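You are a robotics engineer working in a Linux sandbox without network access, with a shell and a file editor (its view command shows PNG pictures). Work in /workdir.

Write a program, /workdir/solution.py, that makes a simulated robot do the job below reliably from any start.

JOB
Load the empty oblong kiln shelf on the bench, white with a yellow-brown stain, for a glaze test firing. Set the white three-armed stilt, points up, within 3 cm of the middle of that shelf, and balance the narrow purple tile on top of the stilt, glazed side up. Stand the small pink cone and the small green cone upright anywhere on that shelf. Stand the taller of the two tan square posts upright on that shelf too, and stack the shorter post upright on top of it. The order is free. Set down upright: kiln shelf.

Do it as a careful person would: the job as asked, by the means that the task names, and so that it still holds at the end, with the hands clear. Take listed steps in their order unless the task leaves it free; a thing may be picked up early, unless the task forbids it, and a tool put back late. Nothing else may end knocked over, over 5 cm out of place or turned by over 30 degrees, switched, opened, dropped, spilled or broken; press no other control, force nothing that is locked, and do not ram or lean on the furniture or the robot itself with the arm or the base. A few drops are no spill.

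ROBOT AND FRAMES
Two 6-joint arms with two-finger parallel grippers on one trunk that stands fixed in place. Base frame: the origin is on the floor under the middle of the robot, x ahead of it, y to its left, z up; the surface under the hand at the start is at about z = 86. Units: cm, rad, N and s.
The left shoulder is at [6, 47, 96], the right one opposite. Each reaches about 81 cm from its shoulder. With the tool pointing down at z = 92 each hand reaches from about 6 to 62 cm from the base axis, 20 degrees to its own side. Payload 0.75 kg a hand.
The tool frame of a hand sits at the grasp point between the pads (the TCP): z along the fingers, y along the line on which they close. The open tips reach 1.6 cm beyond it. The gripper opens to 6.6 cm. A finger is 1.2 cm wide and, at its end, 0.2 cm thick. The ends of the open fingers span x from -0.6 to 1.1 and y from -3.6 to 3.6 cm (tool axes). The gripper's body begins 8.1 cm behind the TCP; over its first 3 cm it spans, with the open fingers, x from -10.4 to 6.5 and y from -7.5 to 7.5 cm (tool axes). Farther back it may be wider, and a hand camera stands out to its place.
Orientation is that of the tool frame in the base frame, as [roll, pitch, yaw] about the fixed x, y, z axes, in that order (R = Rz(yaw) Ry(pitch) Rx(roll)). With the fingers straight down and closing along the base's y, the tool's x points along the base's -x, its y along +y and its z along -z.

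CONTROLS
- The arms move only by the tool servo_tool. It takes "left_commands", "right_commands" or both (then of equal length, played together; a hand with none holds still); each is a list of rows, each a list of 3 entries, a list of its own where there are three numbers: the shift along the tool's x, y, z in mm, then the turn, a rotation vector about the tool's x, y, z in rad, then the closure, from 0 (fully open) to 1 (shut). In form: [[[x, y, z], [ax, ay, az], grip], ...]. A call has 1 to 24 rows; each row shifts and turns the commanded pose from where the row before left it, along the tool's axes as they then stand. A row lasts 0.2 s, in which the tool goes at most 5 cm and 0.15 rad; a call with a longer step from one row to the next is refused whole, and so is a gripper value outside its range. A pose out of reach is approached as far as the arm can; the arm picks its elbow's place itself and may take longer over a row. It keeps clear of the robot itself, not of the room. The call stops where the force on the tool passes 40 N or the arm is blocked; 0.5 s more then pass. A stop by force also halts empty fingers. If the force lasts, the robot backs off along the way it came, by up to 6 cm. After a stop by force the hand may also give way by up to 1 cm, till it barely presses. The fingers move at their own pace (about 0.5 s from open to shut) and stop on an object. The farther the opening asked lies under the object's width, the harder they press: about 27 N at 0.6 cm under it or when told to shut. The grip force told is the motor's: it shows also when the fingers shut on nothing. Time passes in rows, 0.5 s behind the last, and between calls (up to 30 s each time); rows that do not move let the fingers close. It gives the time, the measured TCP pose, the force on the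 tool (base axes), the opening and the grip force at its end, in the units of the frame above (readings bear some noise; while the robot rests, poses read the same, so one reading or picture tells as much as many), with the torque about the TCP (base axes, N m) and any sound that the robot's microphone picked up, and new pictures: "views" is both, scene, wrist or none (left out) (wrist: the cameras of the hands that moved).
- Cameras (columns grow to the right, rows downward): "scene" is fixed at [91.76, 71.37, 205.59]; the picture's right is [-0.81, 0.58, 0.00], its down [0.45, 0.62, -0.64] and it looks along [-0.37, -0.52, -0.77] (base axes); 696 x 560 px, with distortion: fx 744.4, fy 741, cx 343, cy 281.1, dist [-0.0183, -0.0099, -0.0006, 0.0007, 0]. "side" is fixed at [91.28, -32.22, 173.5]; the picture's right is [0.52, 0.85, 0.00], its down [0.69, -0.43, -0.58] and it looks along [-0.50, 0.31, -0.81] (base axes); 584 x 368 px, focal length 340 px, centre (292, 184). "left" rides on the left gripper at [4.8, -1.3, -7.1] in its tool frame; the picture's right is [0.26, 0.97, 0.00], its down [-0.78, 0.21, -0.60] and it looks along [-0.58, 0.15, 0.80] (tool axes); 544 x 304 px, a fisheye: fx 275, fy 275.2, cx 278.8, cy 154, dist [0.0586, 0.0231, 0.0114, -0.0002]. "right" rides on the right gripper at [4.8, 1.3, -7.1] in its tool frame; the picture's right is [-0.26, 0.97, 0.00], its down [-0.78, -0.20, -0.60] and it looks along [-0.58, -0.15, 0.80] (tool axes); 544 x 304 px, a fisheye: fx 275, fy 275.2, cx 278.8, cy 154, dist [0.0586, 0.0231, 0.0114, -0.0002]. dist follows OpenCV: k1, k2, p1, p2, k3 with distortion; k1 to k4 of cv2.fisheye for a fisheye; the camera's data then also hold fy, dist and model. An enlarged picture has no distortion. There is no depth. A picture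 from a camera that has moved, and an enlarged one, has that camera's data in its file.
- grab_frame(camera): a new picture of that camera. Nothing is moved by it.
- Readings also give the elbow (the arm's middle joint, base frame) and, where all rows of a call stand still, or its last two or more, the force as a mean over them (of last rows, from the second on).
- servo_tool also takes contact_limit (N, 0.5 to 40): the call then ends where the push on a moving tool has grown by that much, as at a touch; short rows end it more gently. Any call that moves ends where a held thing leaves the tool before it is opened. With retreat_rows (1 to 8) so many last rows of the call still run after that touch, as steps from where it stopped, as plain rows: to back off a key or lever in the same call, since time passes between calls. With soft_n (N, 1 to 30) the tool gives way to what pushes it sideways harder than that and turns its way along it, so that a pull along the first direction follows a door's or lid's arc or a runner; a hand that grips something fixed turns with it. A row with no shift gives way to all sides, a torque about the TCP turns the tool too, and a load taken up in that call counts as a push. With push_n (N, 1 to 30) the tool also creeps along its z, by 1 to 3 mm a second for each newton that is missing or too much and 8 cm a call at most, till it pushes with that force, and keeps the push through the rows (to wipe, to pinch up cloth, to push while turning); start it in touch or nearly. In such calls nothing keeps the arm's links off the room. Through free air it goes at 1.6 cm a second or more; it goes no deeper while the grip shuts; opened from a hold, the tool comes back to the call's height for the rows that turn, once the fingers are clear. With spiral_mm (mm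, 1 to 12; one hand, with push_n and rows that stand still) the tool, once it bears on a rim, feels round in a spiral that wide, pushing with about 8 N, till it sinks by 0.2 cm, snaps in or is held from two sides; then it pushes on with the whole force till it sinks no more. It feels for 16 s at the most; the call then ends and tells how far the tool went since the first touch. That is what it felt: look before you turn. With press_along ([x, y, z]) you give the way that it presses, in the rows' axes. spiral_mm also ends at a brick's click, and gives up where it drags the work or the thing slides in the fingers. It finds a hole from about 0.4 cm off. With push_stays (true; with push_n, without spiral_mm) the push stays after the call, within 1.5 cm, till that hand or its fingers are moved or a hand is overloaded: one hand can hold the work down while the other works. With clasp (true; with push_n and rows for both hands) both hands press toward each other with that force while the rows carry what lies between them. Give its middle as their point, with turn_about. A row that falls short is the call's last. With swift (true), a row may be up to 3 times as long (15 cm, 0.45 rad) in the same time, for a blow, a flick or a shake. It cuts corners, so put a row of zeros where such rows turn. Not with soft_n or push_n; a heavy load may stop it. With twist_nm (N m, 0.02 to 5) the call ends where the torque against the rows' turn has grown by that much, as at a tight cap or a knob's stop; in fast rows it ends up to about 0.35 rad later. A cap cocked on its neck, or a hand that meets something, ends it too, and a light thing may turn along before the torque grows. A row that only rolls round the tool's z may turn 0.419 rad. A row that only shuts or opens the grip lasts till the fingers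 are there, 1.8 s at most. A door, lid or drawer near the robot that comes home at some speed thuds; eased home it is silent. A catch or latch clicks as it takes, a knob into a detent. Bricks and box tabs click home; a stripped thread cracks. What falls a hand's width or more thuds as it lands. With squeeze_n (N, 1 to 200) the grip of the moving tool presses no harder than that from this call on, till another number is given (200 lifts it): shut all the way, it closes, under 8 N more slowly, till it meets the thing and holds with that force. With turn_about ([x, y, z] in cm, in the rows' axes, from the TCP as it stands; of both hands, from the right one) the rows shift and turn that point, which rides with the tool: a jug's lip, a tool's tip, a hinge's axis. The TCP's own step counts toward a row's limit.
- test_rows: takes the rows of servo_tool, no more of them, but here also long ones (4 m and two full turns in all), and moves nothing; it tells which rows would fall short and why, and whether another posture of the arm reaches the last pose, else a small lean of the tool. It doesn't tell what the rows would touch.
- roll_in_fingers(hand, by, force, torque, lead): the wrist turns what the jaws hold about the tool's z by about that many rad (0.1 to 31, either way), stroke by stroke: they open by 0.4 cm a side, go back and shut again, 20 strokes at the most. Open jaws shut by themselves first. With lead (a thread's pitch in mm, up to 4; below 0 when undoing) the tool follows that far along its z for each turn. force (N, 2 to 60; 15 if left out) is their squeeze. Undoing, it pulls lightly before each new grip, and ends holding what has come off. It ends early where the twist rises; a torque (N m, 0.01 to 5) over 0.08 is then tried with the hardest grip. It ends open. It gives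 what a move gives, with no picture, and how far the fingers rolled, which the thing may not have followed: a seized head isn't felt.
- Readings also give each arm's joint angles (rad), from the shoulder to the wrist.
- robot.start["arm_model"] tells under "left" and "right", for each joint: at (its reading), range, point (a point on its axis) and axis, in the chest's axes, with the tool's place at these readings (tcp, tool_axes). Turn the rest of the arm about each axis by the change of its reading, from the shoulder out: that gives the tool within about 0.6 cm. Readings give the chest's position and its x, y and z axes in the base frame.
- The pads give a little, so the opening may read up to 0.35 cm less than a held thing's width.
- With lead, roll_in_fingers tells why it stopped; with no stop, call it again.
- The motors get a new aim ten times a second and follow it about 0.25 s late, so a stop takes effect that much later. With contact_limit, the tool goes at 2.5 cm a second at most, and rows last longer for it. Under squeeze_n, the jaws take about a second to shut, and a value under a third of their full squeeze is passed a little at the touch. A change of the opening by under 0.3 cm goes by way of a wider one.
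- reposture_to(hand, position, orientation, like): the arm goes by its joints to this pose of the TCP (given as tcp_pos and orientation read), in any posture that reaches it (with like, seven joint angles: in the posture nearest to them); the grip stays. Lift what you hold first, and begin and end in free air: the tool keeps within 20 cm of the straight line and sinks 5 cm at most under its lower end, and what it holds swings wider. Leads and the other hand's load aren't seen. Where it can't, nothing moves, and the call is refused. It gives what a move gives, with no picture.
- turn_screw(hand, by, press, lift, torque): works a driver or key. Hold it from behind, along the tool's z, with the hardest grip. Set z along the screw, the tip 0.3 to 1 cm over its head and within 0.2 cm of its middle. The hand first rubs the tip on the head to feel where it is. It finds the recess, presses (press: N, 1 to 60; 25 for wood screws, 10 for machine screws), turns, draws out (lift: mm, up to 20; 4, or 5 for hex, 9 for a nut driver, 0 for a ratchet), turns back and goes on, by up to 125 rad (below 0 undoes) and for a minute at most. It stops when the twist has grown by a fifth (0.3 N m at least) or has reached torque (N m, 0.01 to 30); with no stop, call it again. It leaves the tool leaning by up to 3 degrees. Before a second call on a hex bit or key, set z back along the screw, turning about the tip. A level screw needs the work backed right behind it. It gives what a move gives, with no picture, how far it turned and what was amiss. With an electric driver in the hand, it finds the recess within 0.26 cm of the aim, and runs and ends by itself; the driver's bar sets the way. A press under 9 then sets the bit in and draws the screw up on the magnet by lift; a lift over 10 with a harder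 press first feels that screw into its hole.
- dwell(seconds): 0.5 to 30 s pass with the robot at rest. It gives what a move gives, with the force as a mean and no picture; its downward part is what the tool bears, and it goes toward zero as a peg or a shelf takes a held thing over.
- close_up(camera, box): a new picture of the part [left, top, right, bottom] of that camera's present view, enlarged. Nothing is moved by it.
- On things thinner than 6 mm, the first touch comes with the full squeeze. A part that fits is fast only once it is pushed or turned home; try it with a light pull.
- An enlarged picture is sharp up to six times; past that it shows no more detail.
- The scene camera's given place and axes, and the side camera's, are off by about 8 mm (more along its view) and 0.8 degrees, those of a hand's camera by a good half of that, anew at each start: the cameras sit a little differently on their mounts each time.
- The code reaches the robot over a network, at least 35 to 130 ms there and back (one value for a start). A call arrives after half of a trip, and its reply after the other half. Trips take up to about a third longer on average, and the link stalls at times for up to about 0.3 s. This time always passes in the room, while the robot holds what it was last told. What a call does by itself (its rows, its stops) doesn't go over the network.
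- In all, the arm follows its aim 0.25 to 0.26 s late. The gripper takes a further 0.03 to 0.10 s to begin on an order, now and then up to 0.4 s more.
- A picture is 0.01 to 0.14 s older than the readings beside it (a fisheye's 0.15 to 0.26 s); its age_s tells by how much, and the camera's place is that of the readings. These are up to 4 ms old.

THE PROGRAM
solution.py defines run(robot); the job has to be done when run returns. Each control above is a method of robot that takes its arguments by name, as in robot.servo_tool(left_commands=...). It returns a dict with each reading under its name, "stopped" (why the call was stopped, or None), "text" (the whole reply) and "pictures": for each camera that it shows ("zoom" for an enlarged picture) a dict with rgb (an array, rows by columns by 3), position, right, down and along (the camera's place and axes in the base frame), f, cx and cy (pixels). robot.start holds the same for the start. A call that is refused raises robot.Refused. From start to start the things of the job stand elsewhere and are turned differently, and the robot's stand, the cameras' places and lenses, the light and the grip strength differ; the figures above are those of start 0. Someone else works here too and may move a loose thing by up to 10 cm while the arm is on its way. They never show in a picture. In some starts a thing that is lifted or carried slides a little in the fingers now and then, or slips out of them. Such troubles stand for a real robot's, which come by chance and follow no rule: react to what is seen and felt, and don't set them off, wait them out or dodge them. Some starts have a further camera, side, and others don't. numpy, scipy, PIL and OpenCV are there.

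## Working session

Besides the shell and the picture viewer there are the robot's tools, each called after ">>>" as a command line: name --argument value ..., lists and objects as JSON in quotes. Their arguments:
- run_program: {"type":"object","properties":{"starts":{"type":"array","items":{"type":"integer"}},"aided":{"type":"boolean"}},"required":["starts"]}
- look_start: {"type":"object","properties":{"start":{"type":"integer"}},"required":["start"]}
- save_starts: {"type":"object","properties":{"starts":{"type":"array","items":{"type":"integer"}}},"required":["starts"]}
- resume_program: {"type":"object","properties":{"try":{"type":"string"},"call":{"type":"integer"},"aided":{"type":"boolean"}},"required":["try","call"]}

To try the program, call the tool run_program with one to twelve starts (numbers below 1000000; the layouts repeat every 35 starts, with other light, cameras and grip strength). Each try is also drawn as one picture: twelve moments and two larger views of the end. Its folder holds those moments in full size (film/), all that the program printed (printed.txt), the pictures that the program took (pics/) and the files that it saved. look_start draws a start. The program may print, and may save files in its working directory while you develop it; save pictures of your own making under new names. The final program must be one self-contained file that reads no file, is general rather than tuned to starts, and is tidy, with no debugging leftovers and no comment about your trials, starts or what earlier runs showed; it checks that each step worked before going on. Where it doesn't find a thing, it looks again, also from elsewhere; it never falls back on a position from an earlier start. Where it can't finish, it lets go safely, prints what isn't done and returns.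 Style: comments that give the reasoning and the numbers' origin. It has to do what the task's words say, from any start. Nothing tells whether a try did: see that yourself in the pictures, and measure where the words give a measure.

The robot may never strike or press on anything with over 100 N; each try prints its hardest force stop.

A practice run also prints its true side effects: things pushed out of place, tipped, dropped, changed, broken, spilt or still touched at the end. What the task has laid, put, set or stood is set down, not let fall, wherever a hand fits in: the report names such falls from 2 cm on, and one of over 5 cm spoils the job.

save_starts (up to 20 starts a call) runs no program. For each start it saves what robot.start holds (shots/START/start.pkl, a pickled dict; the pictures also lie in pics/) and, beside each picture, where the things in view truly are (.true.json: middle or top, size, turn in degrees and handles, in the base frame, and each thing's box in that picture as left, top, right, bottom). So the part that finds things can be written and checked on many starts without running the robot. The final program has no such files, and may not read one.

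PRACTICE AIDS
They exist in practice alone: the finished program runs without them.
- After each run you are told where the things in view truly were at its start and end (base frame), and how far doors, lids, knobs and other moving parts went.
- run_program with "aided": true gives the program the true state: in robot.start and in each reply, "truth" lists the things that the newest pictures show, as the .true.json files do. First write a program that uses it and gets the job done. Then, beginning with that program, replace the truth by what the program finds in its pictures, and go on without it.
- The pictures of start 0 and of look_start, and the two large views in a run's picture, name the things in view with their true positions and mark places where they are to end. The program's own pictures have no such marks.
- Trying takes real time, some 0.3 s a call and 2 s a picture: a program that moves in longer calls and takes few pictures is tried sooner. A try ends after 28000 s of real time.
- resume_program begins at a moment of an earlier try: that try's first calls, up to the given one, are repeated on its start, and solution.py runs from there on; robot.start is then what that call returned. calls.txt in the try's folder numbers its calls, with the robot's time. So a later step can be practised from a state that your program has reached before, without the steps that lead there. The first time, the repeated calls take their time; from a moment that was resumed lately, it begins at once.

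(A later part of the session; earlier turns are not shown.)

View /workdir/dev/v.png

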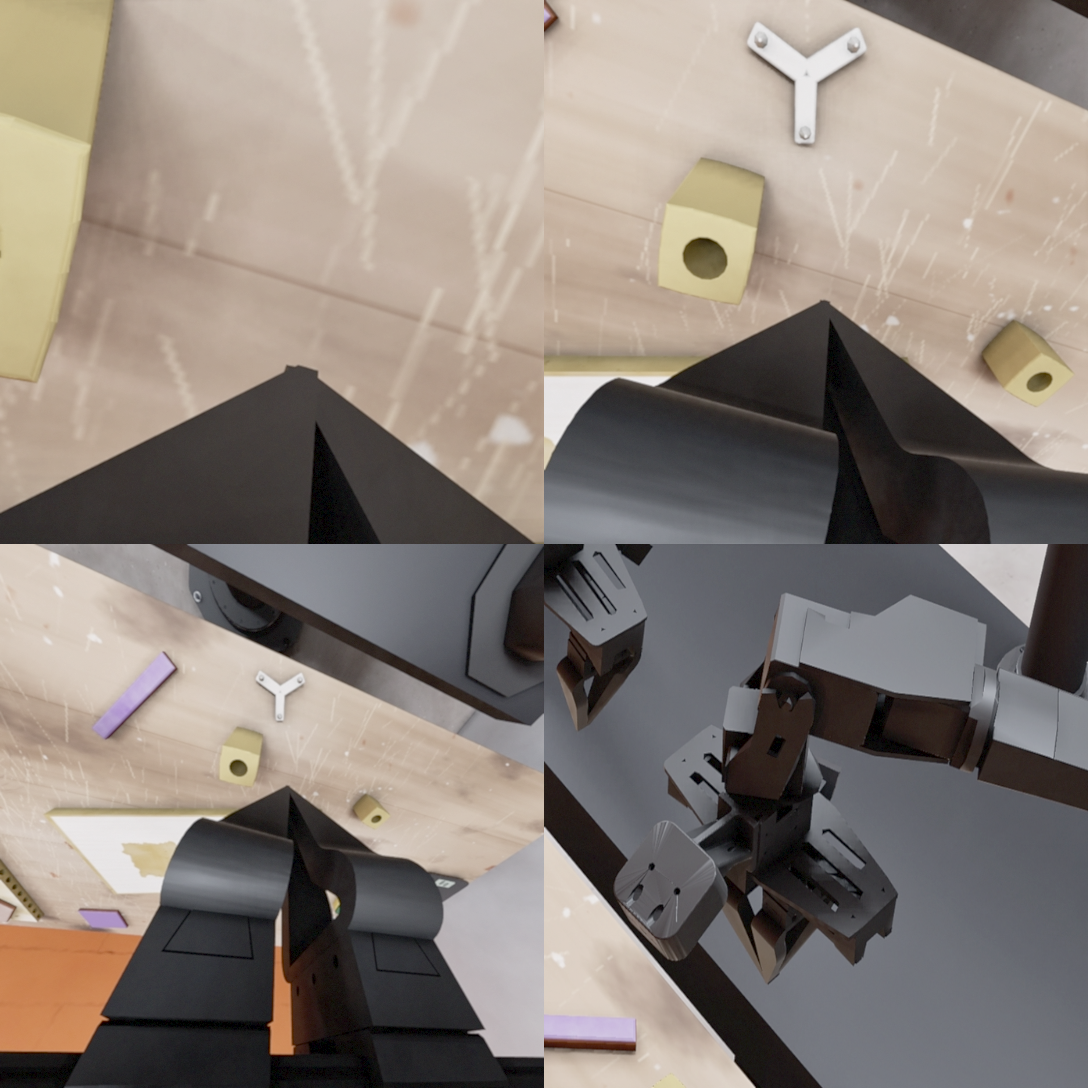

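```bash
cd /workdir
cat > dev/kin.py <<'E'
import numpy as np, pickle, time
from scipy.spatial.transform import Rotation as Ro
def rotv(v): return Ro.from_rotvec(v).as_matrix()
def pose(R,p):
    T=np.eye(4); T[:3,:3]=R; T[:3,3]=p; return T
def read_pose(r,h): return pose(Ro.from_euler('xyz',r[h+'_orientation']).as_matrix(),r[h+'_tcp_pos'])
def tool_R(heading,lean=0.0):
    return rotv([0,0,heading])@rotv([0,-lean,0])@np.diag([-1.,1,-1])
J=[0,1,3,4,5,6]
class Kin:
    def __init__(s,start,h):
        m=start['arm_model'][h]; c=np.array(start['chest position'])
        s.at=np.array(m['at'])[J]; s.rng=np.array(m['range'])[J]
        s.pt=np.array(m['point'])[J]+c; s.ax=np.array(m['axis'])[J]; s.ax/=np.linalg.norm(s.ax,axis=1)[:,None]
        s.T0=pose(Ro.from_matrix(np.array(m['tool_axes']).T).as_matrix(),np.array(m['tcp'])+c)
    def fk(s,q,full=False):
        T=np.eye(4); P=[];A=[];Ts=[]
        for i in range(6):
            P.append(T[:3,:3]@s.pt[i]+T[:3,3]); A.append(T[:3,:3]@s.ax[i])
            R=rotv(s.ax[i]*(q[i]-s.at[i])); T=T@pose(R,s.pt[i]-R@s.pt[i]); Ts.append(T)
        T=T@s.T0
        return (T,np.array(P),np.array(A)) if full else T
    def ik(s,T,q):
        q=np.array(q,float)
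        for it in range(60):
            Tc,P,A=s.fk(q,True)
            e=np.r_[T[:3,3]-Tc[:3,3],20*Ro.from_matrix(T[:3,:3]@Tc[:3,:3].T).as_rotvec()]
            if np.abs(e).max()<1e-3: return q
            Jm=np.vstack([np.cross(A,Tc[:3,3]-P).T,20*A.T])
            d=np.linalg.solve(Jm.T@Jm+0.5*np.eye(6),Jm.T@e)
            q=np.clip(q+d*min(1,0.4/np.abs(d).max()),s.rng[:,0],s.rng[:,1])
        return None
def rows_between(A,B,grip,step=3.0,turn=0.12):
    rv=Ro.from_matrix(A[:3,:3].T@B[:3,:3]).as_rotvec(); d=B[:3,3]-A[:3,3]
    n=max(1,int(np.ceil(max(np.linalg.norm(d)/step,np.linalg.norm(rv)/turn))))
    return [[(10*(A[:3,:3]@rotv(rv*i/n)).T@d/n).tolist(),(rv/n).tolist(),grip] for i in range(n)]
E
cat > dev/exp1.py <<'E'
def run(robot):
    rng=np.random.default_rng(int(robot.start['pictures']['scene']['position'][0]*100))
    log=[]; st=robot.start
    cmd={h:read_pose(st,h) for h in ('left','right')}
    K={h:Kin(st,h) for h in cmd}
    def go(h,T):
        rows=rows_between(cmd[h],T,0.0)+[[[0,0,0],[0,0,0],0.0]]*2
        for i in range(0,len(rows),24):
            r=robot.servo_tool(**{h+'_commands':rows[i:i+24]})
            if r['stopped']: print('stopped',r['stopped'])
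        cmd[h]=T
        return r
    truth=st['truth']
    shelf=[t for t in truth if 'top' in t][0]
    zs=[]
    for cam in ('scene','side'):
        if cam in st['pictures']:
            H,W=st['pictures'][cam]['rgb'].shape[:2]
    for h,o,sy in (('left','right',1),('right','left',-1)):
        go(o,pose(cmd[o][:3,:3],cmd[o][:3,3]+[0,0,3]))
        go(o,pose(tool_R(0),[32,-sy*52,114]))
        sh=np.array([6,47*sy,0.])
        n=0
        while n<14:
            far=n>=8
            if far: xy=np.array(shelf['top'][:2])+rng.normal(0,1,2)*[6,8]+[-6,sy*8]; z=rng.uniform(101,105); lean=rng.uniform(0.1,0.7)
            else: xy=np.array([rng.uniform(28,50),shelf['top'][1]-8+sy*rng.uniform(-8,28)]); z=rng.uniform(101,106); lean=rng.uniform(0,0.4)*(n%2)
            az=np.arctan2(xy[1]-sh[1],xy[0]-sh[0])
            hd=az+rng.uniform(-1,1)*(0.4 if far else 1.5)
            T=pose(tool_R(hd,lean),[*xy,z])
            q=K[h].ik(T,[K[h].at[0],0.3,1.0,0,1.5,0])
            if q is None or q[2]<0.25:
                rng.random(); 
                if len(zs)>3000: break
                zs.append(0); continue
            prev=cmd[h]
            r=go(h,T); n+=1
            z=robot.close_up(camera=h,box=[60,0,484,304])['pictures']['zoom']
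            log.append(dict(h=h,cmd=T,prev=prev,r={k:v for k,v in r.items() if k not in('pictures','truth')},pic=z))
            if n%4==0:
                prev=cmd[h]; T=pose(T[:3,:3],T[:3,3]+[0,0,3]); r=go(h,T)
                z=robot.close_up(camera=h,box=[60,0,484,304])['pictures']['zoom']
                log.append(dict(h=h,cmd=T,prev=prev,r={k:v for k,v in r.items() if k not in('pictures','truth')},pic=z))
        go(h,pose(cmd[h][:3,:3],cmd[h][:3,3]+[0,0,3]))
    pickle.dump(dict(start=st,log=log),open('log.pkl','wb'))
E
cat dev/kin.py dev/exp1.py > solution.py
```

```text
(no output)
```

>>> run_program --starts '[0,3,12,26]' --aided true

```text
start 0: the program ran to its end; ended at 93 s after 74 calls; force stops 0; side effects: none; picture: runs/005_start0/film.png
truly, at the start (base frame, cm): kiln stilt middle [26.6, 17.0, 87.2], turned -104.0 degrees; half kiln shelf top [61.6, 11.2, 88.2], turned 107.0 degrees; liner tile middle [33.8, -0.8, 86.5], turned -39.0 degrees; firing cone middle [24.5, -21.2, 87.1], turned -86.0 degrees; guard cone middle [29.4, -21.8, 87.1], turned -25.0 degrees; kiln post middle [34.7, 14.9, 91.1], turned 2.0 degrees; short kiln post middle [38.9, 39.4, 88.5], turned -13.0 degrees; firing cone tip middle [24.5, -21.3, 89.5], turned to 0.0 degrees (shut 0.0, open 95.0); guard cone tip middle [29.5, -21.9, 89.5], turned to 0.0 degrees (shut 0.0, open 95.0); half kiln shelf middle [61.6, 11.2, 87.1], turned 107.0 degrees
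truly, at the end (base frame, cm): kiln stilt middle [26.6, 17.0, 87.2], turned -104.0 degrees; half kiln shelf top [61.6, 11.2, 88.2], turned 107.0 degrees; liner tile middle [33.8, -0.8, 86.5], turned -39.0 degrees; firing cone middle [24.5, -21.2, 87.1], turned -86.0 degrees; guard cone middle [29.4, -21.8, 87.1], turned -25.0 degrees; kiln post middle [34.7, 14.9, 91.1], turned 2.0 degrees; short kiln post middle [38.9, 39.4, 88.5], turned -13.0 degrees; half kiln shelf middle [61.6, 11.2, 87.1], turned 107.0 degrees; square tile middle [57.0, 57.0, 86.5], turned -96.0 degrees
truly, parts that move: firing cone tip turns from 0 (shut) to 95 (open) degrees: 0 at the start, 0 to 0 on the way, 0 at the end; guard cone tip turns from 0 (shut) to 95 (open) degrees: 0 at the start, 0 to 0 on the way, 0 at the end; kitchen scale tare button slides from 0 (shut) to 2 (open) mm: -0 at the start, -0 to -0 on the way, -0 at the end

start 3: the program ran to its end; ended at 101 s after 75 calls; force stops 0; side effects: none; picture: runs/005_start3/film.png
truly, at the start (base frame, cm): kiln stilt middle [25.9, 5.8, 87.2], turned 67.0 degrees; half kiln shelf top [58.7, 5.2, 88.2], turned -77.0 degrees; liner tile middle [29.6, -2.8, 86.5], turned -19.0 degrees; firing cone middle [26.2, -12.8, 87.1], turned 76.0 degrees; guard cone middle [36.1, -32.2, 87.1], turned 51.0 degrees; kiln post middle [29.8, 14.2, 91.1], turned 73.0 degrees; short kiln post middle [26.1, 24.7, 88.5], turned -12.0 degrees; firing cone tip middle [26.2, -12.7, 89.5], turned to 0.0 degrees (shut 0.0, open 95.0); guard cone tip middle [36.1, -32.1, 89.5], turned to 0.0 degrees (shut 0.0, open 95.0); half kiln shelf middle [58.7, 5.2, 87.1], turned -77.0 degrees
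truly, at the end (base frame, cm): kiln stilt middle [25.9, 5.8, 87.2], turned 67.0 degrees; half kiln shelf top [58.7, 5.2, 88.2], turned -77.0 degrees; liner tile middle [29.6, -2.8, 86.5], turned -19.0 degrees; firing cone middle [26.2, -12.8, 87.1], turned 76.0 degrees; guard cone middle [36.1, -32.2, 87.1], turned 51.0 degrees; kiln post middle [29.8, 14.2, 91.1], turned 73.0 degrees; short kiln post middle [26.1, 24.7, 88.5], turned -12.0 degrees; half kiln shelf middle [58.7, 5.2, 87.1], turned -77.0 degrees; firing cone tip middle [26.2, -12.7, 89.5], turned to 0.0 degrees (shut 0.0, open 95.0); guard cone tip middle [36.1, -32.1, 89.5], turned to 0.0 degrees (shut 0.0, open 95.0); square tile middle [57.0, 62.0, 86.5], turned -96.0 degrees
truly, parts that move: firing cone tip turns from 0 (shut) to 95 (open) degrees: 0 at the start, 0 to 0 on the way, 0 at the end; guard cone tip turns from 0 (shut) to 95 (open) degrees: 0 at the start, 0 to 0 on the way, 0 at the end; kitchen scale tare button slides from 0 (shut) to 2 (open) mm: -0 at the start, -0 to -0 on the way, -0 at the end

start 12: the program ran to its end; ended at 91 s after 74 calls; force stops 0; side effects: none; picture: runs/005_start12/film.png
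truly, at the start (base frame, cm): kiln stilt middle [30.4, -6.0, 87.2], turned 75.0 degrees; half kiln shelf top [60.4, -12.2, 88.2], turned 86.0 degrees; liner tile middle [28.7, -16.8, 86.5], turned -161.0 degrees; firing cone middle [26.2, -26.9, 87.1], turned -93.0 degrees; guard cone middle [35.0, -23.4, 87.1], turned -3.0 degrees; kiln post middle [40.9, -3.3, 91.1], turned -123.0 degrees; short kiln post middle [26.9, 20.4, 88.5], turned -160.0 degrees; guard cone tip middle [35.1, -23.4, 89.5], turned to 0.0 degrees (shut 0.0, open 95.0); firing cone tip middle [26.2, -27.0, 89.5], turned to 0.0 degrees (shut 0.0, open 95.0); half kiln shelf middle [60.4, -12.2, 87.1], turned 86.0 degrees
truly, at the end (base frame, cm): kiln stilt middle [30.4, -6.0, 87.2], turned 75.0 degrees; half kiln shelf top [60.4, -12.2, 88.2], turned 86.0 degrees; liner tile middle [28.7, -16.8, 86.5], turned -161.0 degrees; firing cone middle [26.2, -26.9, 87.1], turned -93.0 degrees; guard cone middle [35.0, -23.4, 87.1], turned -3.0 degrees; kiln post middle [40.9, -3.3, 91.1], turned -123.0 degrees; short kiln post middle [26.9, 20.4, 88.5], turned -160.0 degrees; half kiln shelf middle [60.4, -12.2, 87.1], turned 86.0 degrees; hexagon tile middle [76.0, -58.2, 88.7], turned -90.0 degrees; guard cone tip middle [35.1, -23.4, 89.5], turned to 0.0 degrees (shut 0.0, open 95.0); square tile middle [57.0, 57.0, 86.5], turned -96.0 degrees; kitchen scale tare button middle [54.4, 69.5, 87.9], slid to -0.0 (shut 0.0, open 0.2); firing cone tip middle [26.2, -27.0, 89.5], turned to 0.0 degrees (shut 0.0, open 95.0); hexagon tile middle [92.6, -58.2, 88.7], turned -89.0 degrees; square tile middle [99.0, -31.6, 86.5], turned -82.0 degrees; kiln shelf middle [76.0, -72.6, 87.1], turned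 -90.0 degrees
truly, parts that move: guard cone tip turns from 0 (shut) to 95 (open) degrees: 0 at the start, 0 to 0 on the way, 0 at the end; firing cone tip turns from 0 (shut) to 95 (open) degrees: 0 at the start, 0 to 0 on the way, 0 at the end; kitchen scale tare button slides from 0 (shut) to 2 (open) mm: -0 at the start, -0 to -0 on the way, -0 at the end

start 26: the program ran to its end; ended at 92 s after 74 calls; force stops 0; side effects: none; picture: runs/005_start26/film.png
truly, at the start (base frame, cm): kiln stilt middle [26.7, -4.5, 87.2], turned -26.0 degrees; half kiln shelf top [57.2, -6.3, 88.2], turned -77.0 degrees; liner tile middle [36.1, -12.9, 86.5], turned 87.0 degrees; firing cone middle [27.9, -19.2, 87.1], turned 29.0 degrees; guard cone middle [32.8, -35.2, 87.1], turned 15.0 degrees; kiln post middle [33.8, 9.0, 91.1], turned 15.0 degrees; short kiln post middle [31.7, 26.9, 88.5], turned -56.0 degrees; firing cone tip middle [27.9, -19.1, 89.5], turned to 0.0 degrees (shut 0.0, open 95.0); guard cone tip middle [32.9, -35.2, 89.5], turned to 0.0 degrees (shut 0.0, open 95.0); half kiln shelf middle [57.2, -6.3, 87.1], turned -77.0 degrees
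truly, at the end (base frame, cm): kiln stilt middle [26.7, -4.5, 87.2], turned -26.0 degrees; half kiln shelf top [57.2, -6.3, 88.2], turned -77.0 degrees; liner tile middle [36.1, -12.9, 86.5], turned 87.0 degrees; firing cone middle [27.9, -19.2, 87.1], turned 29.0 degrees; guard cone middle [32.8, -35.2, 87.1], turned 15.0 degrees; kiln post middle [33.8, 9.0, 91.1], turned 15.0 degrees; short kiln post middle [31.7, 26.9, 88.5], turned -56.0 degrees; half kiln shelf middle [57.2, -6.3, 87.1], turned -77.0 degrees; firing cone tip middle [27.9, -19.1, 89.5], turned to 0.0 degrees (shut 0.0, open 95.0); guard cone tip middle [32.9, -35.2, 89.5], turned to 0.0 degrees (shut 0.0, open 95.0); square tile middle [57.0, 57.0, 86.5], turned -96.0 degrees; kitchen scale tare button middle [54.4, 69.5, 87.9], slid to -0.0 (shut 0.0, open 0.2)
truly, parts that move: firing cone tip turns from 0 (shut) to 95 (open) degrees: 0 at the start, 0 to 0 on the way, 0 at the end; guard cone tip turns from 0 (shut) to 95 (open) degrees: 0 at the start, 0 to 0 on the way, 0 at the end; kitchen scale tare button slides from 0 (shut) to 2 (open) mm: -0 at the start, -0 to -0 on the way, -0 at the end
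```

```bash
cd /workdir; ls -d runs/*; ls runs/005*
```

```text
runs/003_start3
runs/004_start0
runs/005_start0
runs/005_start12
runs/005_start26
runs/005_start3
runs/005_start0:
calls.txt
film
film.png
log.pkl
pics
printed.txt
solution.py

runs/005_start12:
calls.txt
film
film.png
log.pkl
pics
printed.txt
solution.py

runs/005_start26:
calls.txt
film
film.png
log.pkl
pics
printed.txt
solution.py

runs/005_start3:
calls.txt
film
film.png
log.pkl
pics
printed.txt
solution.py
```

```bash
cd /workdir; cat > dev/an1.py <<'E'
import sys; sys.path.insert(0,'dev')
from kin import *
np.set_printoptions(precision=3,suppress=True,linewidth=170)
for s in (0,3):
    D=pickle.load(open(f'runs/005_start{s}/log.pkl','rb')); st=D['start']
    K={h:Kin(st,h) for h in('left','right')}
    for L in D['log'][:17]:
        h=L['h']; r=L['r']; q=np.array(r[h+'_joint angles'])[J]
        T=K[h].fk(q); Tr=read_pose(r,h)
        qc=K[h].ik(L['cmd'],q); qp=K[h].ik(L['prev'],q)
        print(h[0],'fk-read',np.round(T[:3,3]-Tr[:3,3],2),'read-cmd',np.round(Tr[:3,3]-L['cmd'][:3,3],2),'dq',np.round(1000*(q-qc)).astype(int),'mv',np.round(qc-qp,2))
E
python3 dev/an1.py; python3 - <<'E'
import pickle,cv2,numpy as np
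D=pickle.load(open('/workdir/runs/005_start3/log.pkl','rb'))
ims=[cv2.resize(L['pic']['rgb'][...,::-1],(363,363)) for L in D['log'][:34:3]]
cv2.imwrite('/workdir/dev/v.png',np.vstack([np.hstack(ims[i:i+4]) for i in (0,4,8)]))
print(D['log'][0]['pic']['f'])
E
```

```text
l fk-read [-0.02  0.02 -0.02] read-cmd [ 0.1  -0.19 -0.28] dq [-1 15 -6  6  5 -3] mv [-0.25 -0.23  0.4  -0.   -0.18 -0.1 ]
l fk-read [-0.    0.04 -0.01] read-cmd [-0.17  0.08  0.23] dq [ -2 -10   7   4  -1   2] mv [-0.02  0.34 -0.36  0.02 -0.01 -1.43]
l fk-read [-0.02  0.03 -0.05] read-cmd [-0.15  0.07  0.27] dq [ -1 -17  22   5 -11  -2] mv [ 0.13  0.46 -0.73 -0.02  0.3   1.16]
l fk-read [-0.05 -0.04  0.01] read-cmd [ 0.08 -0.12 -1.32] dq [ 0 26 -3  3  2 -8] mv [ 0.22 -0.12  0.34 -0.38 -0.33  0.8 ]
l fk-read [ 0.02  0.03 -0.04] read-cmd [-0.06 -0.06 -1.33] dq [  0  13  22   2 -12   3] mv [ 0.    0.01 -0.12  0.    0.1  -0.04]
l fk-read [-0.01  0.04  0.02] read-cmd [0.07 0.1  0.28] dq [-1 -3 -5 -3  6  3] mv [-0.03  0.05 -0.14  0.38  0.2  -1.68]
l fk-read [0.02 0.01 0.03] read-cmd [-0.05 -0.08 -0.53] dq [-2  8  3  8  0 -7] mv [-0.18 -0.15  0.23 -0.23 -0.08  1.96]
l fk-read [-0.02  0.01 -0.04] read-cmd [ 0.23 -0.08 -0.89] dq [ -6  30 -11  12   8  -2] mv [-0.34 -0.27  0.53  0.23 -0.25 -0.96]
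l fk-read [ 0.01  0.01 -0.01] read-cmd [ 0.31 -0.24 -0.63] dq [ -5  25 -11  12   2 -10] mv [ 0.05 -0.12  0.02 -0.04  0.06  0.27]
l fk-read [-0.02  0.    0.01] read-cmd [ 0.13 -0.14 -0.63] dq [-5 19 -4 12  6 -6] mv [ 0.    0.   -0.11 -0.    0.1  -0.  ]
l fk-read [-0.02  0.02 -0.02] read-cmd [-0.33  0.26  0.14] dq [ -5 -11  11   8   7   1] mv [-0.01  0.24 -0.08 -0.09 -0.55 -0.54]
l fk-read [ 0.01 -0.01  0.07] read-cmd [ 0.28  0.07 -1.29] dq [-6 26 -2  6  1 -1] mv [ 0.09 -0.14  0.13  0.07 -0.02 -0.18]
l fk-read [ 0.03  0.06 -0.08] read-cmd [-0.31 -0.04  0.05] dq [-2 -8 12 11 -1 -2] mv [-0.22  0.15 -0.18 -0.05  0.06  0.14]
l fk-read [0.01 0.   0.  ] read-cmd [-0.1   0.27  0.1 ] dq [-4 -9 12  3 -1  5] mv [ 0.14  0.31 -0.52  0.16  0.29 -0.42]
l fk-read [-0.02 -0.01  0.03] read-cmd [-0.06  0.26  0.05] dq [-4 -9 13  3 -2 -1] mv [-0.    0.05 -0.2  -0.    0.15  0.01]
l fk-read [0.04 0.04 0.07] read-cmd [ 0.21 -0.06 -2.13] dq [ -4  39 -10   6  11  -3] mv [ 0.13 -0.04  0.15 -0.04 -0.13  0.12]
l fk-read [ 0.03  0.08 -0.02] read-cmd [ 0.19 -0.08 -1.47] dq [-2 31 -6 -3  9  6] mv [ 0.09 -0.38  0.72  0.03 -0.53 -0.05]
l fk-read [ 0.02  0.01 -0.04] read-cmd [0.15 0.32 0.21] dq [ -6 -10  11   0  -3   3] mv [ 0.13  0.38 -0.45  0.    0.05 -0.25]
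l fk-read [ 0.03 -0.    0.01] read-cmd [ 0.19 -0.37 -0.97] dq [  1  34 -19  -2  11   3] mv [-0.01 -0.2   0.32 -0.   -0.13 -0.49]
l fk-read [ 0.03  0.07 -0.03] read-cmd [-0.01 -0.04  0.21] dq [-2 -4  0  3 -1 -7] mv [-0.3   0.24 -0.26  0.    0.03  0.44]
l fk-read [-0. -0. -0.] read-cmd [ 0.31 -0.02 -1.21] dq [-4 30 -9  0  5  2] mv [ 0.06 -0.14  0.26  0.18 -0.26 -1.49]
l fk-read [0.02 0.02 0.04] read-cmd [ 0.21 -0.02 -1.18] dq [-4 23  0  2  2 -5] mv [-0.    0.   -0.11 -0.    0.1   0.02]
l fk-read [0.05 0.03 0.01] read-cmd [-0.26  0.04  0.2 ] dq [  1 -11  11   2  -3  -5] mv [ 0.    0.05 -0.02 -0.17  0.11  2.3 ]
l fk-read [-0.04 -0.   -0.07] read-cmd [0.17 0.2  0.17] dq [-5 -5  5  3 -2  2] mv [ 0.12  0.24 -0.49 -0.08  0.03 -1.05]
l fk-read [-0.03  0.02 -0.01] read-cmd [ 0.16 -0.06 -1.11] dq [ -3  18  10   5 -11  -4] mv [-0.33 -0.35  0.64  0.08 -0.08 -0.37]
l fk-read [-0.03 -0.01 -0.02] read-cmd [0.01 0.2  0.21] dq [ -2 -13  15   2  -7  -5] mv [ 0.55  0.24 -0.37 -0.12  0.07  1.1 ]
l fk-read [-0.   -0.01 -0.02] read-cmd [-0.1   0.21  0.23] dq [  0 -17  24   0 -11   3] mv [-0.    0.04 -0.17 -0.    0.13 -0.02]
l fk-read [-0.03  0.01  0.  ] read-cmd [-0.18  0.05 -0.09] dq [  0 -26  52   2 -27   3] mv [-0.49  0.2  -0.21  0.13 -0.24 -1.08]
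l fk-read [-0.04  0.01 -0.01] read-cmd [-0.06 -0.09 -1.82] dq [ 1 24 13  5 -1  1] mv [-0.16 -0.41  0.69  0.19 -0.44 -0.39]
l fk-read [-0.    0.04 -0.01] read-cmd [ 0.29 -0.1  -1.13] dq [-6 27 -8  8  3 -6] mv [ 0.24 -0.1   0.14 -0.26  0.11  0.6 ]
l fk-read [0.02 0.02 0.06] read-cmd [-0.17 -0.01  0.38] dq [ 2 -4 -8 -1 10  1] mv [-0.01  0.27 -0.49  0.02  0.32 -0.01]
l fk-read [-0.03  0.02  0.08] read-cmd [0.04 0.   0.35] dq [  0   6 -26  -1  16   0] mv [-0.    0.05 -0.19 -0.    0.14 -0.01]
l fk-read [0.04 0.02 0.06] read-cmd [ 0.23  0.13 -0.59] dq [-5 12 -8  0  9  2] mv [ 0.1  -0.1   0.48  0.32 -0.78 -0.63]
l fk-read [ 0.   -0.02 -0.02] read-cmd [ 0.06 -0.22 -0.77] dq [-1 24 -9 15  8 -8] mv [-0.05 -0.56  0.79 -0.2  -0.21  0.32]
270.6
```

View /workdir/dev/v.png

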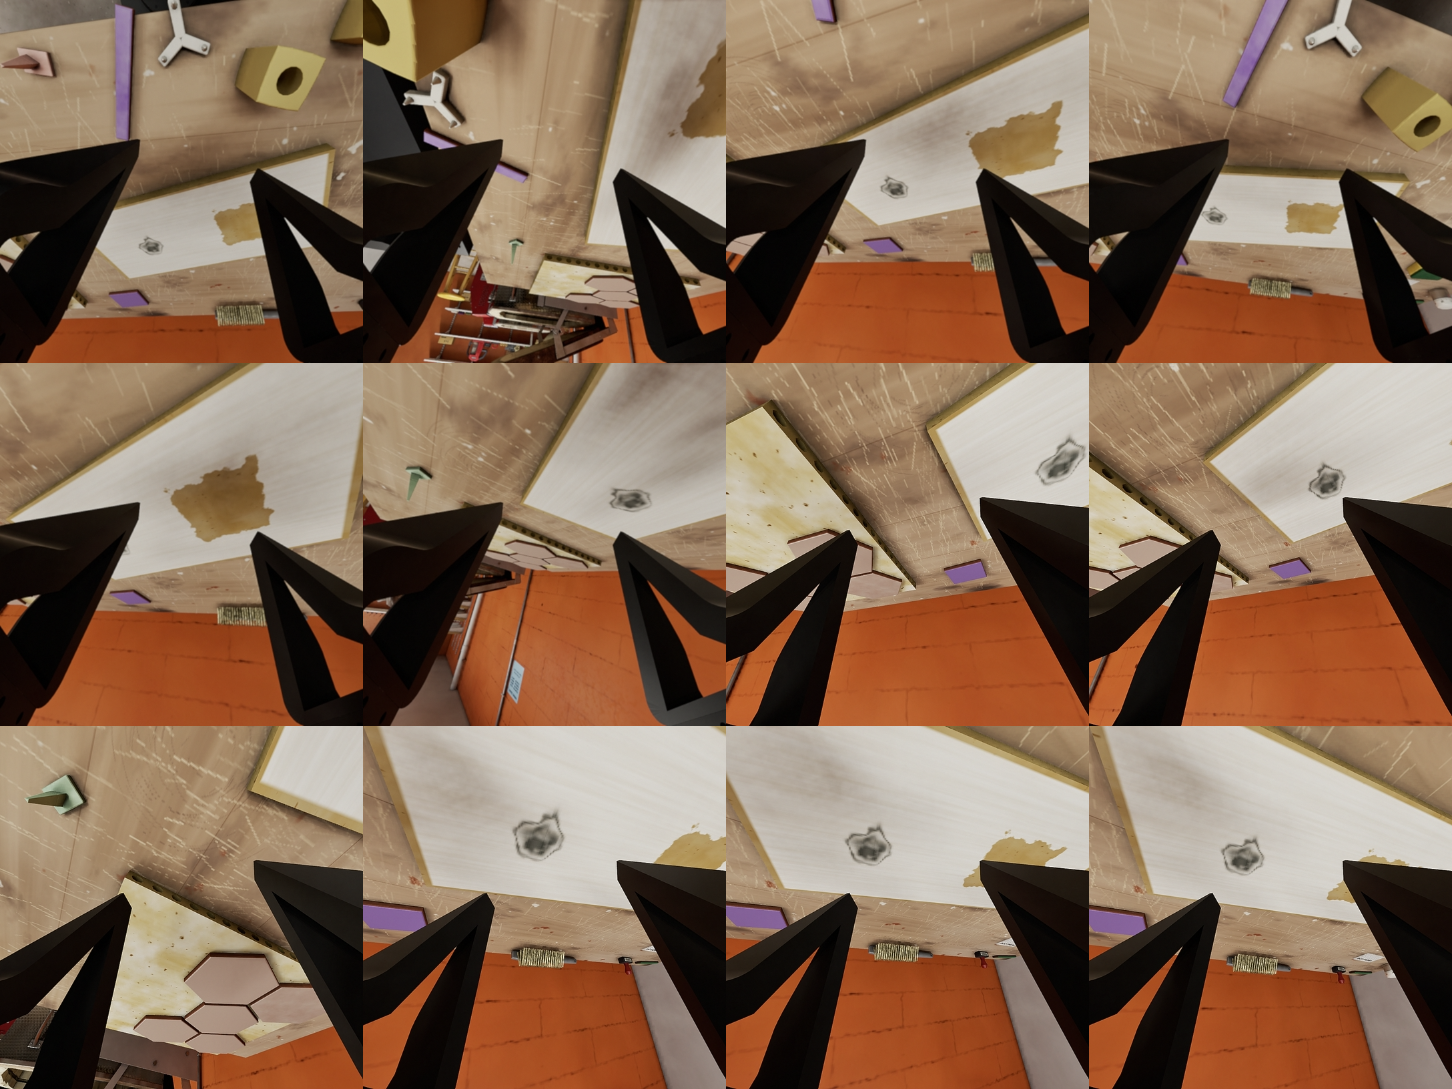

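```bash
cd /workdir; cat > dev/vis0.py <<'E'
import numpy as np, cv2, json
from scipy.spatial import ConvexHull
from kin import rotv,pose,Ro
class View:
    def __init__(s,p):
        s.rgb=p['rgb']; s.T=pose(Ro.from_matrix(np.array([p['right'],p['down'],p['along']],float).T).as_matrix(),p['position'])
        s.f=np.array([p['f'],p.get('fy',p['f'])]); s.c=np.array([p['cx'],p['cy']]); s.model=p.get('model'); s.dist=p.get('dist')
    def pix(s,X,T=None):
        T=s.T if T is None else T
        d=(np.asarray(X,float)-T[:3,3])@T[:3,:3]; xy=d[...,:2]/np.maximum(d[...,2:],1e-3)
        r2=(xy**2).sum(-1,keepdims=True); k=s.dist
        if s.model=='fisheye':
            r=np.sqrt(r2)+1e-9; t=np.arctan(r); xy=xy/r*t*(1+k[0]*t**2+k[1]*t**4+k[2]*t**6+k[3]*t**8)
        elif s.model=='radial':
            x,y=xy[...,:1],xy[...,1:]
            xy=xy*(1+k[0]*r2+k[1]*r2**2+k[4]*r2**3)+np.concatenate([2*k[2]*x*y+k[3]*(r2+2*x*x),k[2]*(r2+2*y*y)+2*k[3]*x*y],-1)
        return xy*s.f+s.c
    def ray(s,uv):
        xy=(np.asarray(uv,float)-s.c)/s.f
        return np.concatenate([xy,np.ones_like(xy[...,:1])],-1)@s.T[:3,:3].T
    def hit(s,uv,z):
        d=s.ray(uv); return s.T[:3,3]+d*(z-s.T[2,3])/d[...,2:]
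def load(f):
    p=json.load(open(f[:-4]+'.json')); p['rgb']=cv2.imread(f)[...,::-1].copy(); return View(p)
E
cat > dev/an2.py <<'E'
import sys; sys.path.insert(0,'dev')
from vis0 import *
np.set_printoptions(precision=2,suppress=True)
fs=['runs/003_start3/pics/%03d_zoom.png'%i for i in (1,3,5,7)]
out=[]
for f,(u,v) in zip(fs,[(340,235),(368,215),(0,0),(0,0)]):
    im=cv2.imread(f)
    if u==0: out.append(cv2.resize(im[44:324,152:432],(700,700),interpolation=cv2.INTER_CUBIC)); continue
    out.append(cv2.resize(im[v-140:v+140,u-140:u+140],(700,700),interpolation=cv2.INTER_CUBIC))
cv2.imwrite('dev/v.png',np.vstack([np.hstack(out[:2]),np.hstack(out[2:])]))
E
python3 dev/an2.py
```

```text
(no output)
```

View /workdir/dev/v.png

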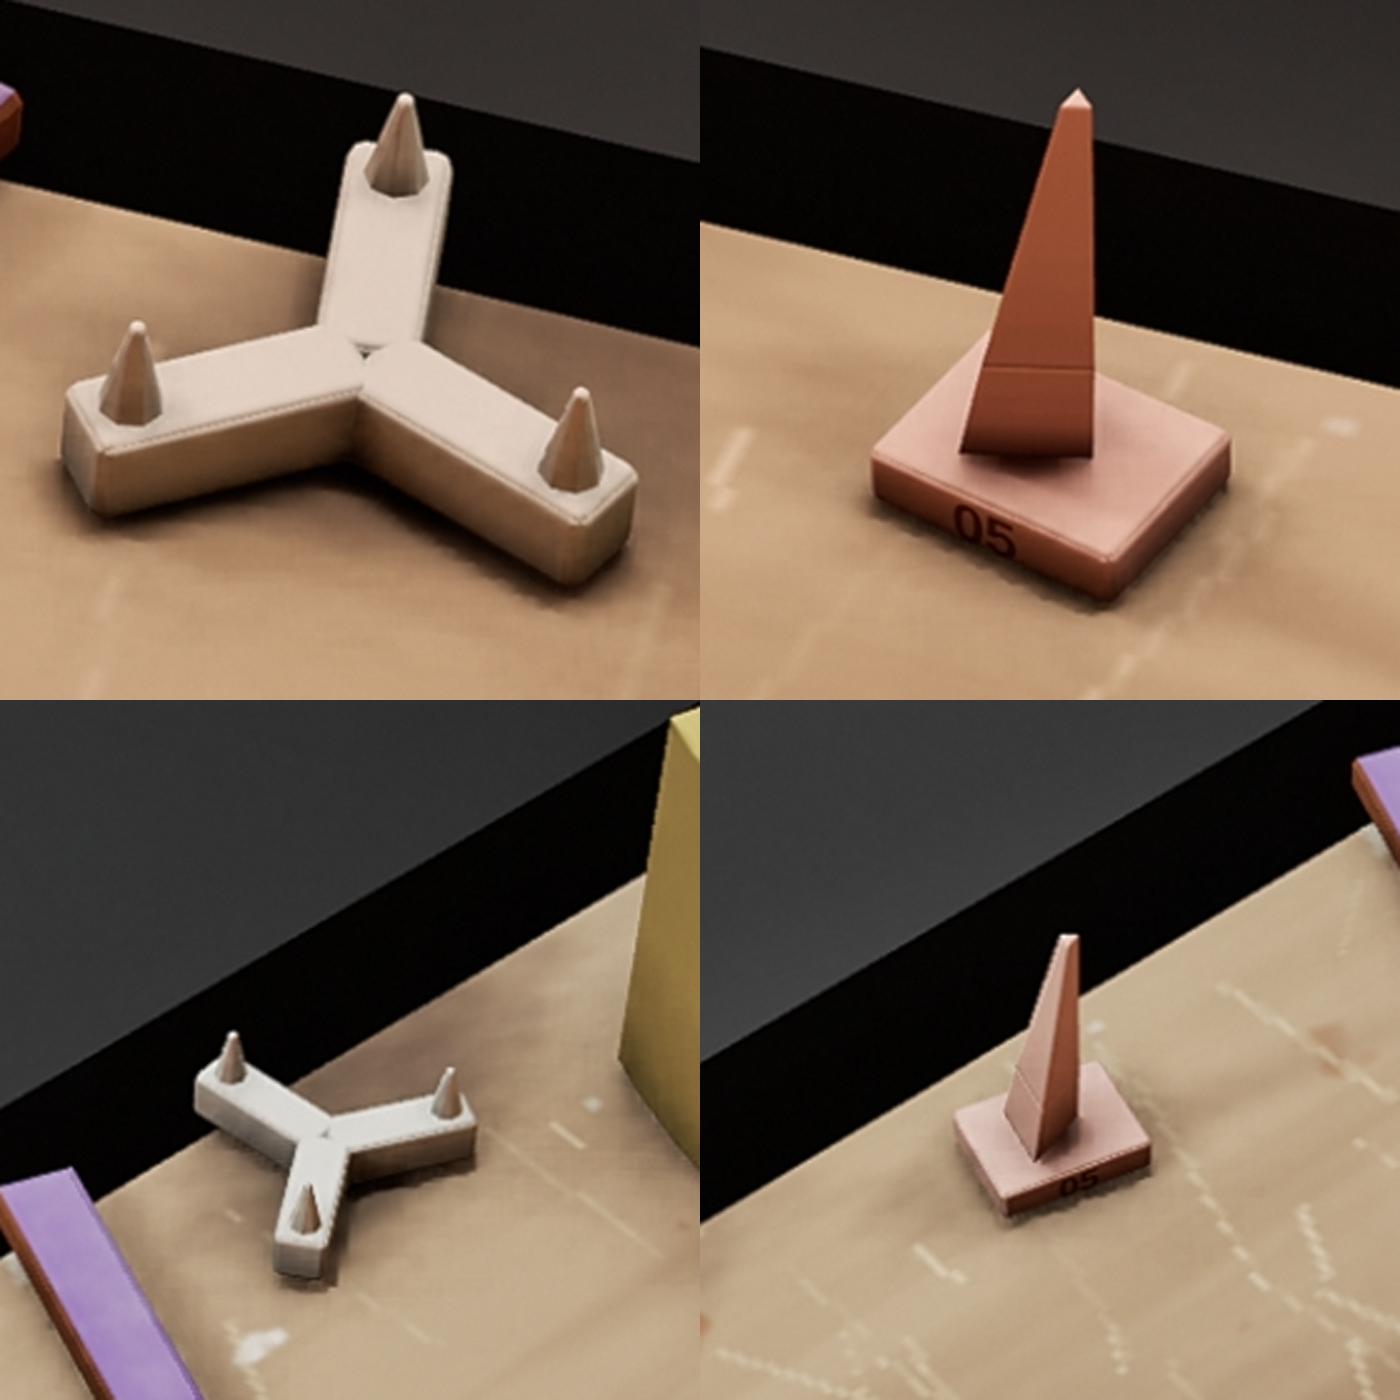

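```bash
cd /workdir; cat > dev/an2.py <<'E'
import sys; sys.path.insert(0,'dev')
from vis0 import *
from scipy.optimize import least_squares
np.set_printoptions(precision=2,suppress=True)
V=[load('runs/003_start3/pics/%03d_zoom.png'%i) for i in (1,3,5,7)]
def uv(p,o,off): return (np.array(p,float)-off+.5)/2.5-.5+o
def Rz(a): return rotv([0,0,a])
# stilt
def f(x):
    L,w,h,rp,H,yaw=x[:6]; c=np.array([25.6,5.2,86])
    def P(k,p): return c+Rz(yaw+k*2*np.pi/3)@np.array(p)
    r=[]
    A=[(1,[rp,0,H],(405,95)),(2,[rp,0,H],(138,322)),(0,[rp,0,H],(582,389)),(1,[rp,0,h],(396,176)),(2,[rp,0,h],(130,403)),(0,[rp,0,h],(571,470)),
       (2,[L,-w/2,h],(62,385)),(2,[L,w/2,h],(103,455)),(2,[L,w/2,0],(98,520)),(0,[L,w/2,h],(641,475)),(0,[L,-w/2,h],(581,527)),(0,[L,-w/2,0],(573,592)),(1,[L,w/2,h],(349,138)),(1,[L,-w/2,h],(455,152))]
    for k,p,q in A: r+=list(V[0].pix(P(k,p))+x[6:8]-uv(q,(200,95),(0,0)))
    B=[(1,[rp,0,H],(234,1033)),(0,[rp,0,H],(451,1069)),(2,[rp,0,H],(307,1183)),(1,[rp,0,h],(231,1076)),(0,[rp,0,h],(445,1110)),(2,[rp,0,h],(305,1225))]
    for k,p,q in B: r+=list(V[2].pix(P(k,p))+x[8:10]-uv(q,(152,44),(0,700)))
    return r
s=least_squares(f,[3.5,1,1.1,3,2.4,1.17,0,0,0,0]); print(s.x,np.std(s.fun))
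def f(x):
    a,b,h,yaw=x[:4]; c=np.array([26.2,-12.8,86]); P=lambda p:c+Rz(yaw)@np.array(p)
    S=x[8:].reshape(-1,3); r=[]
    A=[([-a,-b,h],(869,452)),([a,-b,h],(1113,563)),([a,b,h],(1234,433)),([a,-b,0],(1107,603)),([-a,-b,0],(876,497)),
       (S[0],(961,452)),(S[1],(1093,457)),(S[2],(1062,106)),(S[3],(1092,106)),(S[4],(1078,88))]
    for p,q in A: r+=list(V[1].pix(P(p))+x[4:6]-uv(q,(228,75),(700,0)))
    B=[([-a,b,h],(952,1113)),([-a,-b,h],(1004,1197)),([a,-b,h],(1155,1148)),([a,b,h],(1100,1061)),([-a,-b,0],(1005,1217)),([a,-b,0],(1153,1167)),
       (S[0],(1038,1160)),(S[1],(1079,1118)),(S[2],(1069,941)),(S[3],(1079,935)),(S[4],(1061,936))]
    for p,q in B: r+=list(V[3].pix(P(p))+x[6:8]-uv(q,(152,44),(700,700)))
    print(V[3].hit(uv((1004,1112),(152,44),(700,700))-x[6:8],86+h)-c)@Rz(yaw) if 0 else None
    f.third=(V[3].hit(uv((1004,1112),(152,44),(700,700))-x[6:8],86+h)-c)@Rz(yaw)
    return r
s=least_squares(f,[1.7,1.3,.7,1.33,0,0,0,0]+[0,0,1]*5); print(s.x[:8],s.x[8:].reshape(-1,3),f.third,np.std(s.fun))
E
python3 dev/an2.py
```

```text
[  3.33   1.14   1.02   2.77   2.33   1.17  14.62 -37.98  -0.42  24.17] 0.685070537265742
[  1.64   1.26   0.66   1.32  19.59 -41.11  -3.67  22.09] [[-0.68 -0.83  0.84]
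 [ 0.57 -0.03  0.76]
 [ 0.46 -0.2   6.2 ]
 [ 0.73 -0.03  6.18]
 [ 0.42  0.15  6.15]] [-0.72  0.84  0.66] 0.648744243403013
```

```bash
cd /workdir
cat > dev/truthcam.py <<'E'
import sys; sys.path.insert(0,'/workdir/dev')
from vis0 import *
import pickle,itertools
from scipy.optimize import least_squares
def corners(t):
    c=np.array(list(itertools.product([-.5,.5],repeat=3)))*t['size']
    return c@rotv([0,0,np.radians(t['yaw'])]).T+t['centre']
def things(s,cam='scene'): return json.load(open(f'/workdir/shots/{s}/pics/000_{cam}.true.json'))['things']
def truecam(s,cam='scene'):
    d=pickle.load(open(f'/workdir/shots/{s}/start.pkl','rb')); v=View(d['pictures'][cam])
    tt=[t for t in things(s,cam) if 'box' in t and 'foot_top_z' in t]
    def T(x): return pose(rotv(x[:3])@v.T[:3,:3],v.T[:3,3]+x[3:6])
    def f(x):
        r=[]
        for t in tt:
            p=v.pix(corners(t),T(x)); r+=list((np.r_[p.min(0)-x[6],p.max(0)+x[6]]-t['box'])*(0.3 if 'shelf' in t['name'] else 1))
        return np.r_[r,x[:3]/0.014*.4,x[3:6]/0.8*.4]
    so=least_squares(f,np.zeros(7),loss='soft_l1',f_scale=.7); v.T0=v.T; v.T=T(so.x); v.res=so
    return v
if __name__=='__main__':
    np.set_printoptions(precision=2,suppress=True,linewidth=150)
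    for s in range(0,35,5):
        v=truecam(s); print(s,np.degrees(v.res.x[:3]),v.res.x[3:],np.std(v.res.fun))
    def lin(c): c=c/255.; return np.where(c<.04045,c/12.92,((c+.055)/1.055)**2.4)
    out={}
    for s in range(35):
      for cam in ('scene',):
        v=truecam(s,cam); im=v.rgb.astype(np.float32)
        def col(X):
            p=v.pix(np.atleast_2d(X)).astype(np.float32); ok=(p>0).all(1)&(p[:,0]<im.shape[1]-1)&(p[:,1]<im.shape[0]-1)
            return np.median(cv2.remap(im,p[None,ok,0],p[None,ok,1],1)[0],0)
        g=np.mgrid[26:48:1,-40:40:1].reshape(2,-1).T; bench=col(np.c_[g,np.full(len(g),86)])
        out.setdefault('bench',[]).append(bench)
        for t in things(s,cam):
            R=rotv([0,0,np.radians(t['yaw'])]) if 'yaw' in t else None
            if 'top' in t and t['name']=='half kiln shelf':
                g=np.mgrid[-22:22:1,-10:10:1].reshape(2,-1).T; out.setdefault('white',[]).append(col(np.c_[g,np.zeros(len(g))]@R.T+t['top'])/bench)
            if 'foot_top_z' not in t: continue
            c=np.r_[t['centre'][:2],86]
            P={'liner tile':[[x,0,1] for x in range(-6,7)],'kiln stilt':[[x,0,1.1] for x in(-.6,0,.5,1)],'firing cone':[[1.2,.8,.7],[1.2,-.8,.7],[-1.2,.8,.7],[-1.2,-.8,.7]],'kiln post':[[1.4*a,1.4*b,10.2] for a in(1,-1) for b in (1,-1)],'short kiln post':[[1.3*a,1.3*b,5.1] for a in(1,-1) for b in (1,-1)]}
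            P['guard cone']=P['firing cone']
            if t['name'] in P:
                out.setdefault(t['name'],[]).append(col(np.array(P[t['name']])@R.T+c)/bench)
                if 'cone' in t['name']: out.setdefault(t['name']+' spike',[]).append(col(np.array([[0,0,2],[.1,0,3]])@R.T+c)/bench)
                if 'post' in t['name']: out.setdefault(t['name']+' side',[]).append(col(np.array([[0,0,1],[.1,0,2]])@R.T+c)/bench)
    for k,a in out.items():
        a=np.array(a); L=np.log(a); F=np.c_[L.mean(1),L[:,0]-L[:,1],L[:,1]-L[:,2]]
        print(f'{k:24s}',len(a),'lum,r-g,g-b: min',F.min(0),'med',np.median(F,0),'max',F.max(0))
E
python3 dev/truthcam.py
```

```text
0 [-0.83  0.72 -0.5 ] [ 1.4   0.58 -0.66 -1.  ] 2.2219671482221575
5 [-0.91  0.28 -0.41] [ 0.56 -0.89  0.82 -0.82] 1.2565134692061712
10 [-0.36  0.33 -0.1 ] [-0.18  0.89 -0.1  -1.28] 2.5232845679819578
15 [-0.63  0.13 -0.22] [-0.4   0.07 -0.8  -1.32] 3.3042334569540937
20 [ 1.    0.2  -2.03] [ 3.41 -0.49  3.22 -1.  ] 15.464125135008521
25 [-0.69  0.15  0.4 ] [-0.39  0.35  0.22 -0.52] 1.0881913870954032
30 [-1.06  0.48  0.86] [-0.24  1.73 -0.53 -1.39] 1.8493875629424408
bench                    35 lum,r-g,g-b: min [4.76 0.06 0.07] med [5.02 0.14 0.17] max [5.2  0.27 0.29]
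kiln stilt               35 lum,r-g,g-b: min [-0.34 -0.18 -0.22] med [ 0.39 -0.13 -0.16] max [ 0.55 -0.08 -0.09]
white                    35 lum,r-g,g-b: min [ 0.26 -0.18 -0.22] med [ 0.37 -0.13 -0.16] max [ 0.52 -0.08 -0.09]
liner tile               35 lum,r-g,g-b: min [-0.12 -0.03 -0.63] med [ 0.09  0.02 -0.5 ] max [ 0.23  0.07 -0.42]
firing cone              35 lum,r-g,g-b: min [-0.88 -0.01 -0.16] med [ 0.05  0.04 -0.11] max [0.24 0.39 0.1 ]
firing cone spike        35 lum,r-g,g-b: min [-1.04  0.08 -0.11] med [-0.5   0.28  0.  ] max [-0.01  0.51  0.24]
guard cone               35 lum,r-g,g-b: min [-1.27 -0.3  -0.11] med [-0.31 -0.21  0.01] max [ 0.2  -0.13  0.36]
guard cone spike         35 lum,r-g,g-b: min [-1.08 -0.29 -0.01] med [-0.76 -0.19  0.22] max [0.01 0.05 0.45]
kiln post                35 lum,r-g,g-b: min [-0.43 -0.12  0.12] med [ 0.07 -0.05  0.22] max [0.32 0.05 0.37]
kiln post side           35 lum,r-g,g-b: min [-1.41 -0.01  0.34] med [-0.88  0.23  0.67] max [-0.28  0.44  1.1 ]
short kiln post          35 lum,r-g,g-b: min [-0.16 -0.11  0.13] med [ 0.04 -0.05  0.23] max [ 0.24 -0.01  0.28]
short kiln post side     35 lum,r-g,g-b: min [-1.65 -0.08  0.21] med [-0.86  0.19  0.59] max [0.17 0.5  1.25]
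```

```bash
cd /workdir; python3 - <<'E'
import pickle,numpy as np,cv2
ims=[]
for s in list(range(12,35))+[0]:
    d=pickle.load(open(f'shots/{s}/start.pkl','rb'))
    im=cv2.resize(d['pictures']['scene']['rgb'][...,::-1],(348,280),interpolation=cv2.INTER_AREA)
    cv2.putText(im,str(s),(5,20),0,.7,(0,255,0),2); ims.append(im)
cv2.imwrite('dev/v.png',np.vstack([np.hstack(ims[i:i+6]) for i in range(0,24,6)]))
E
```

```text
(no output)
```

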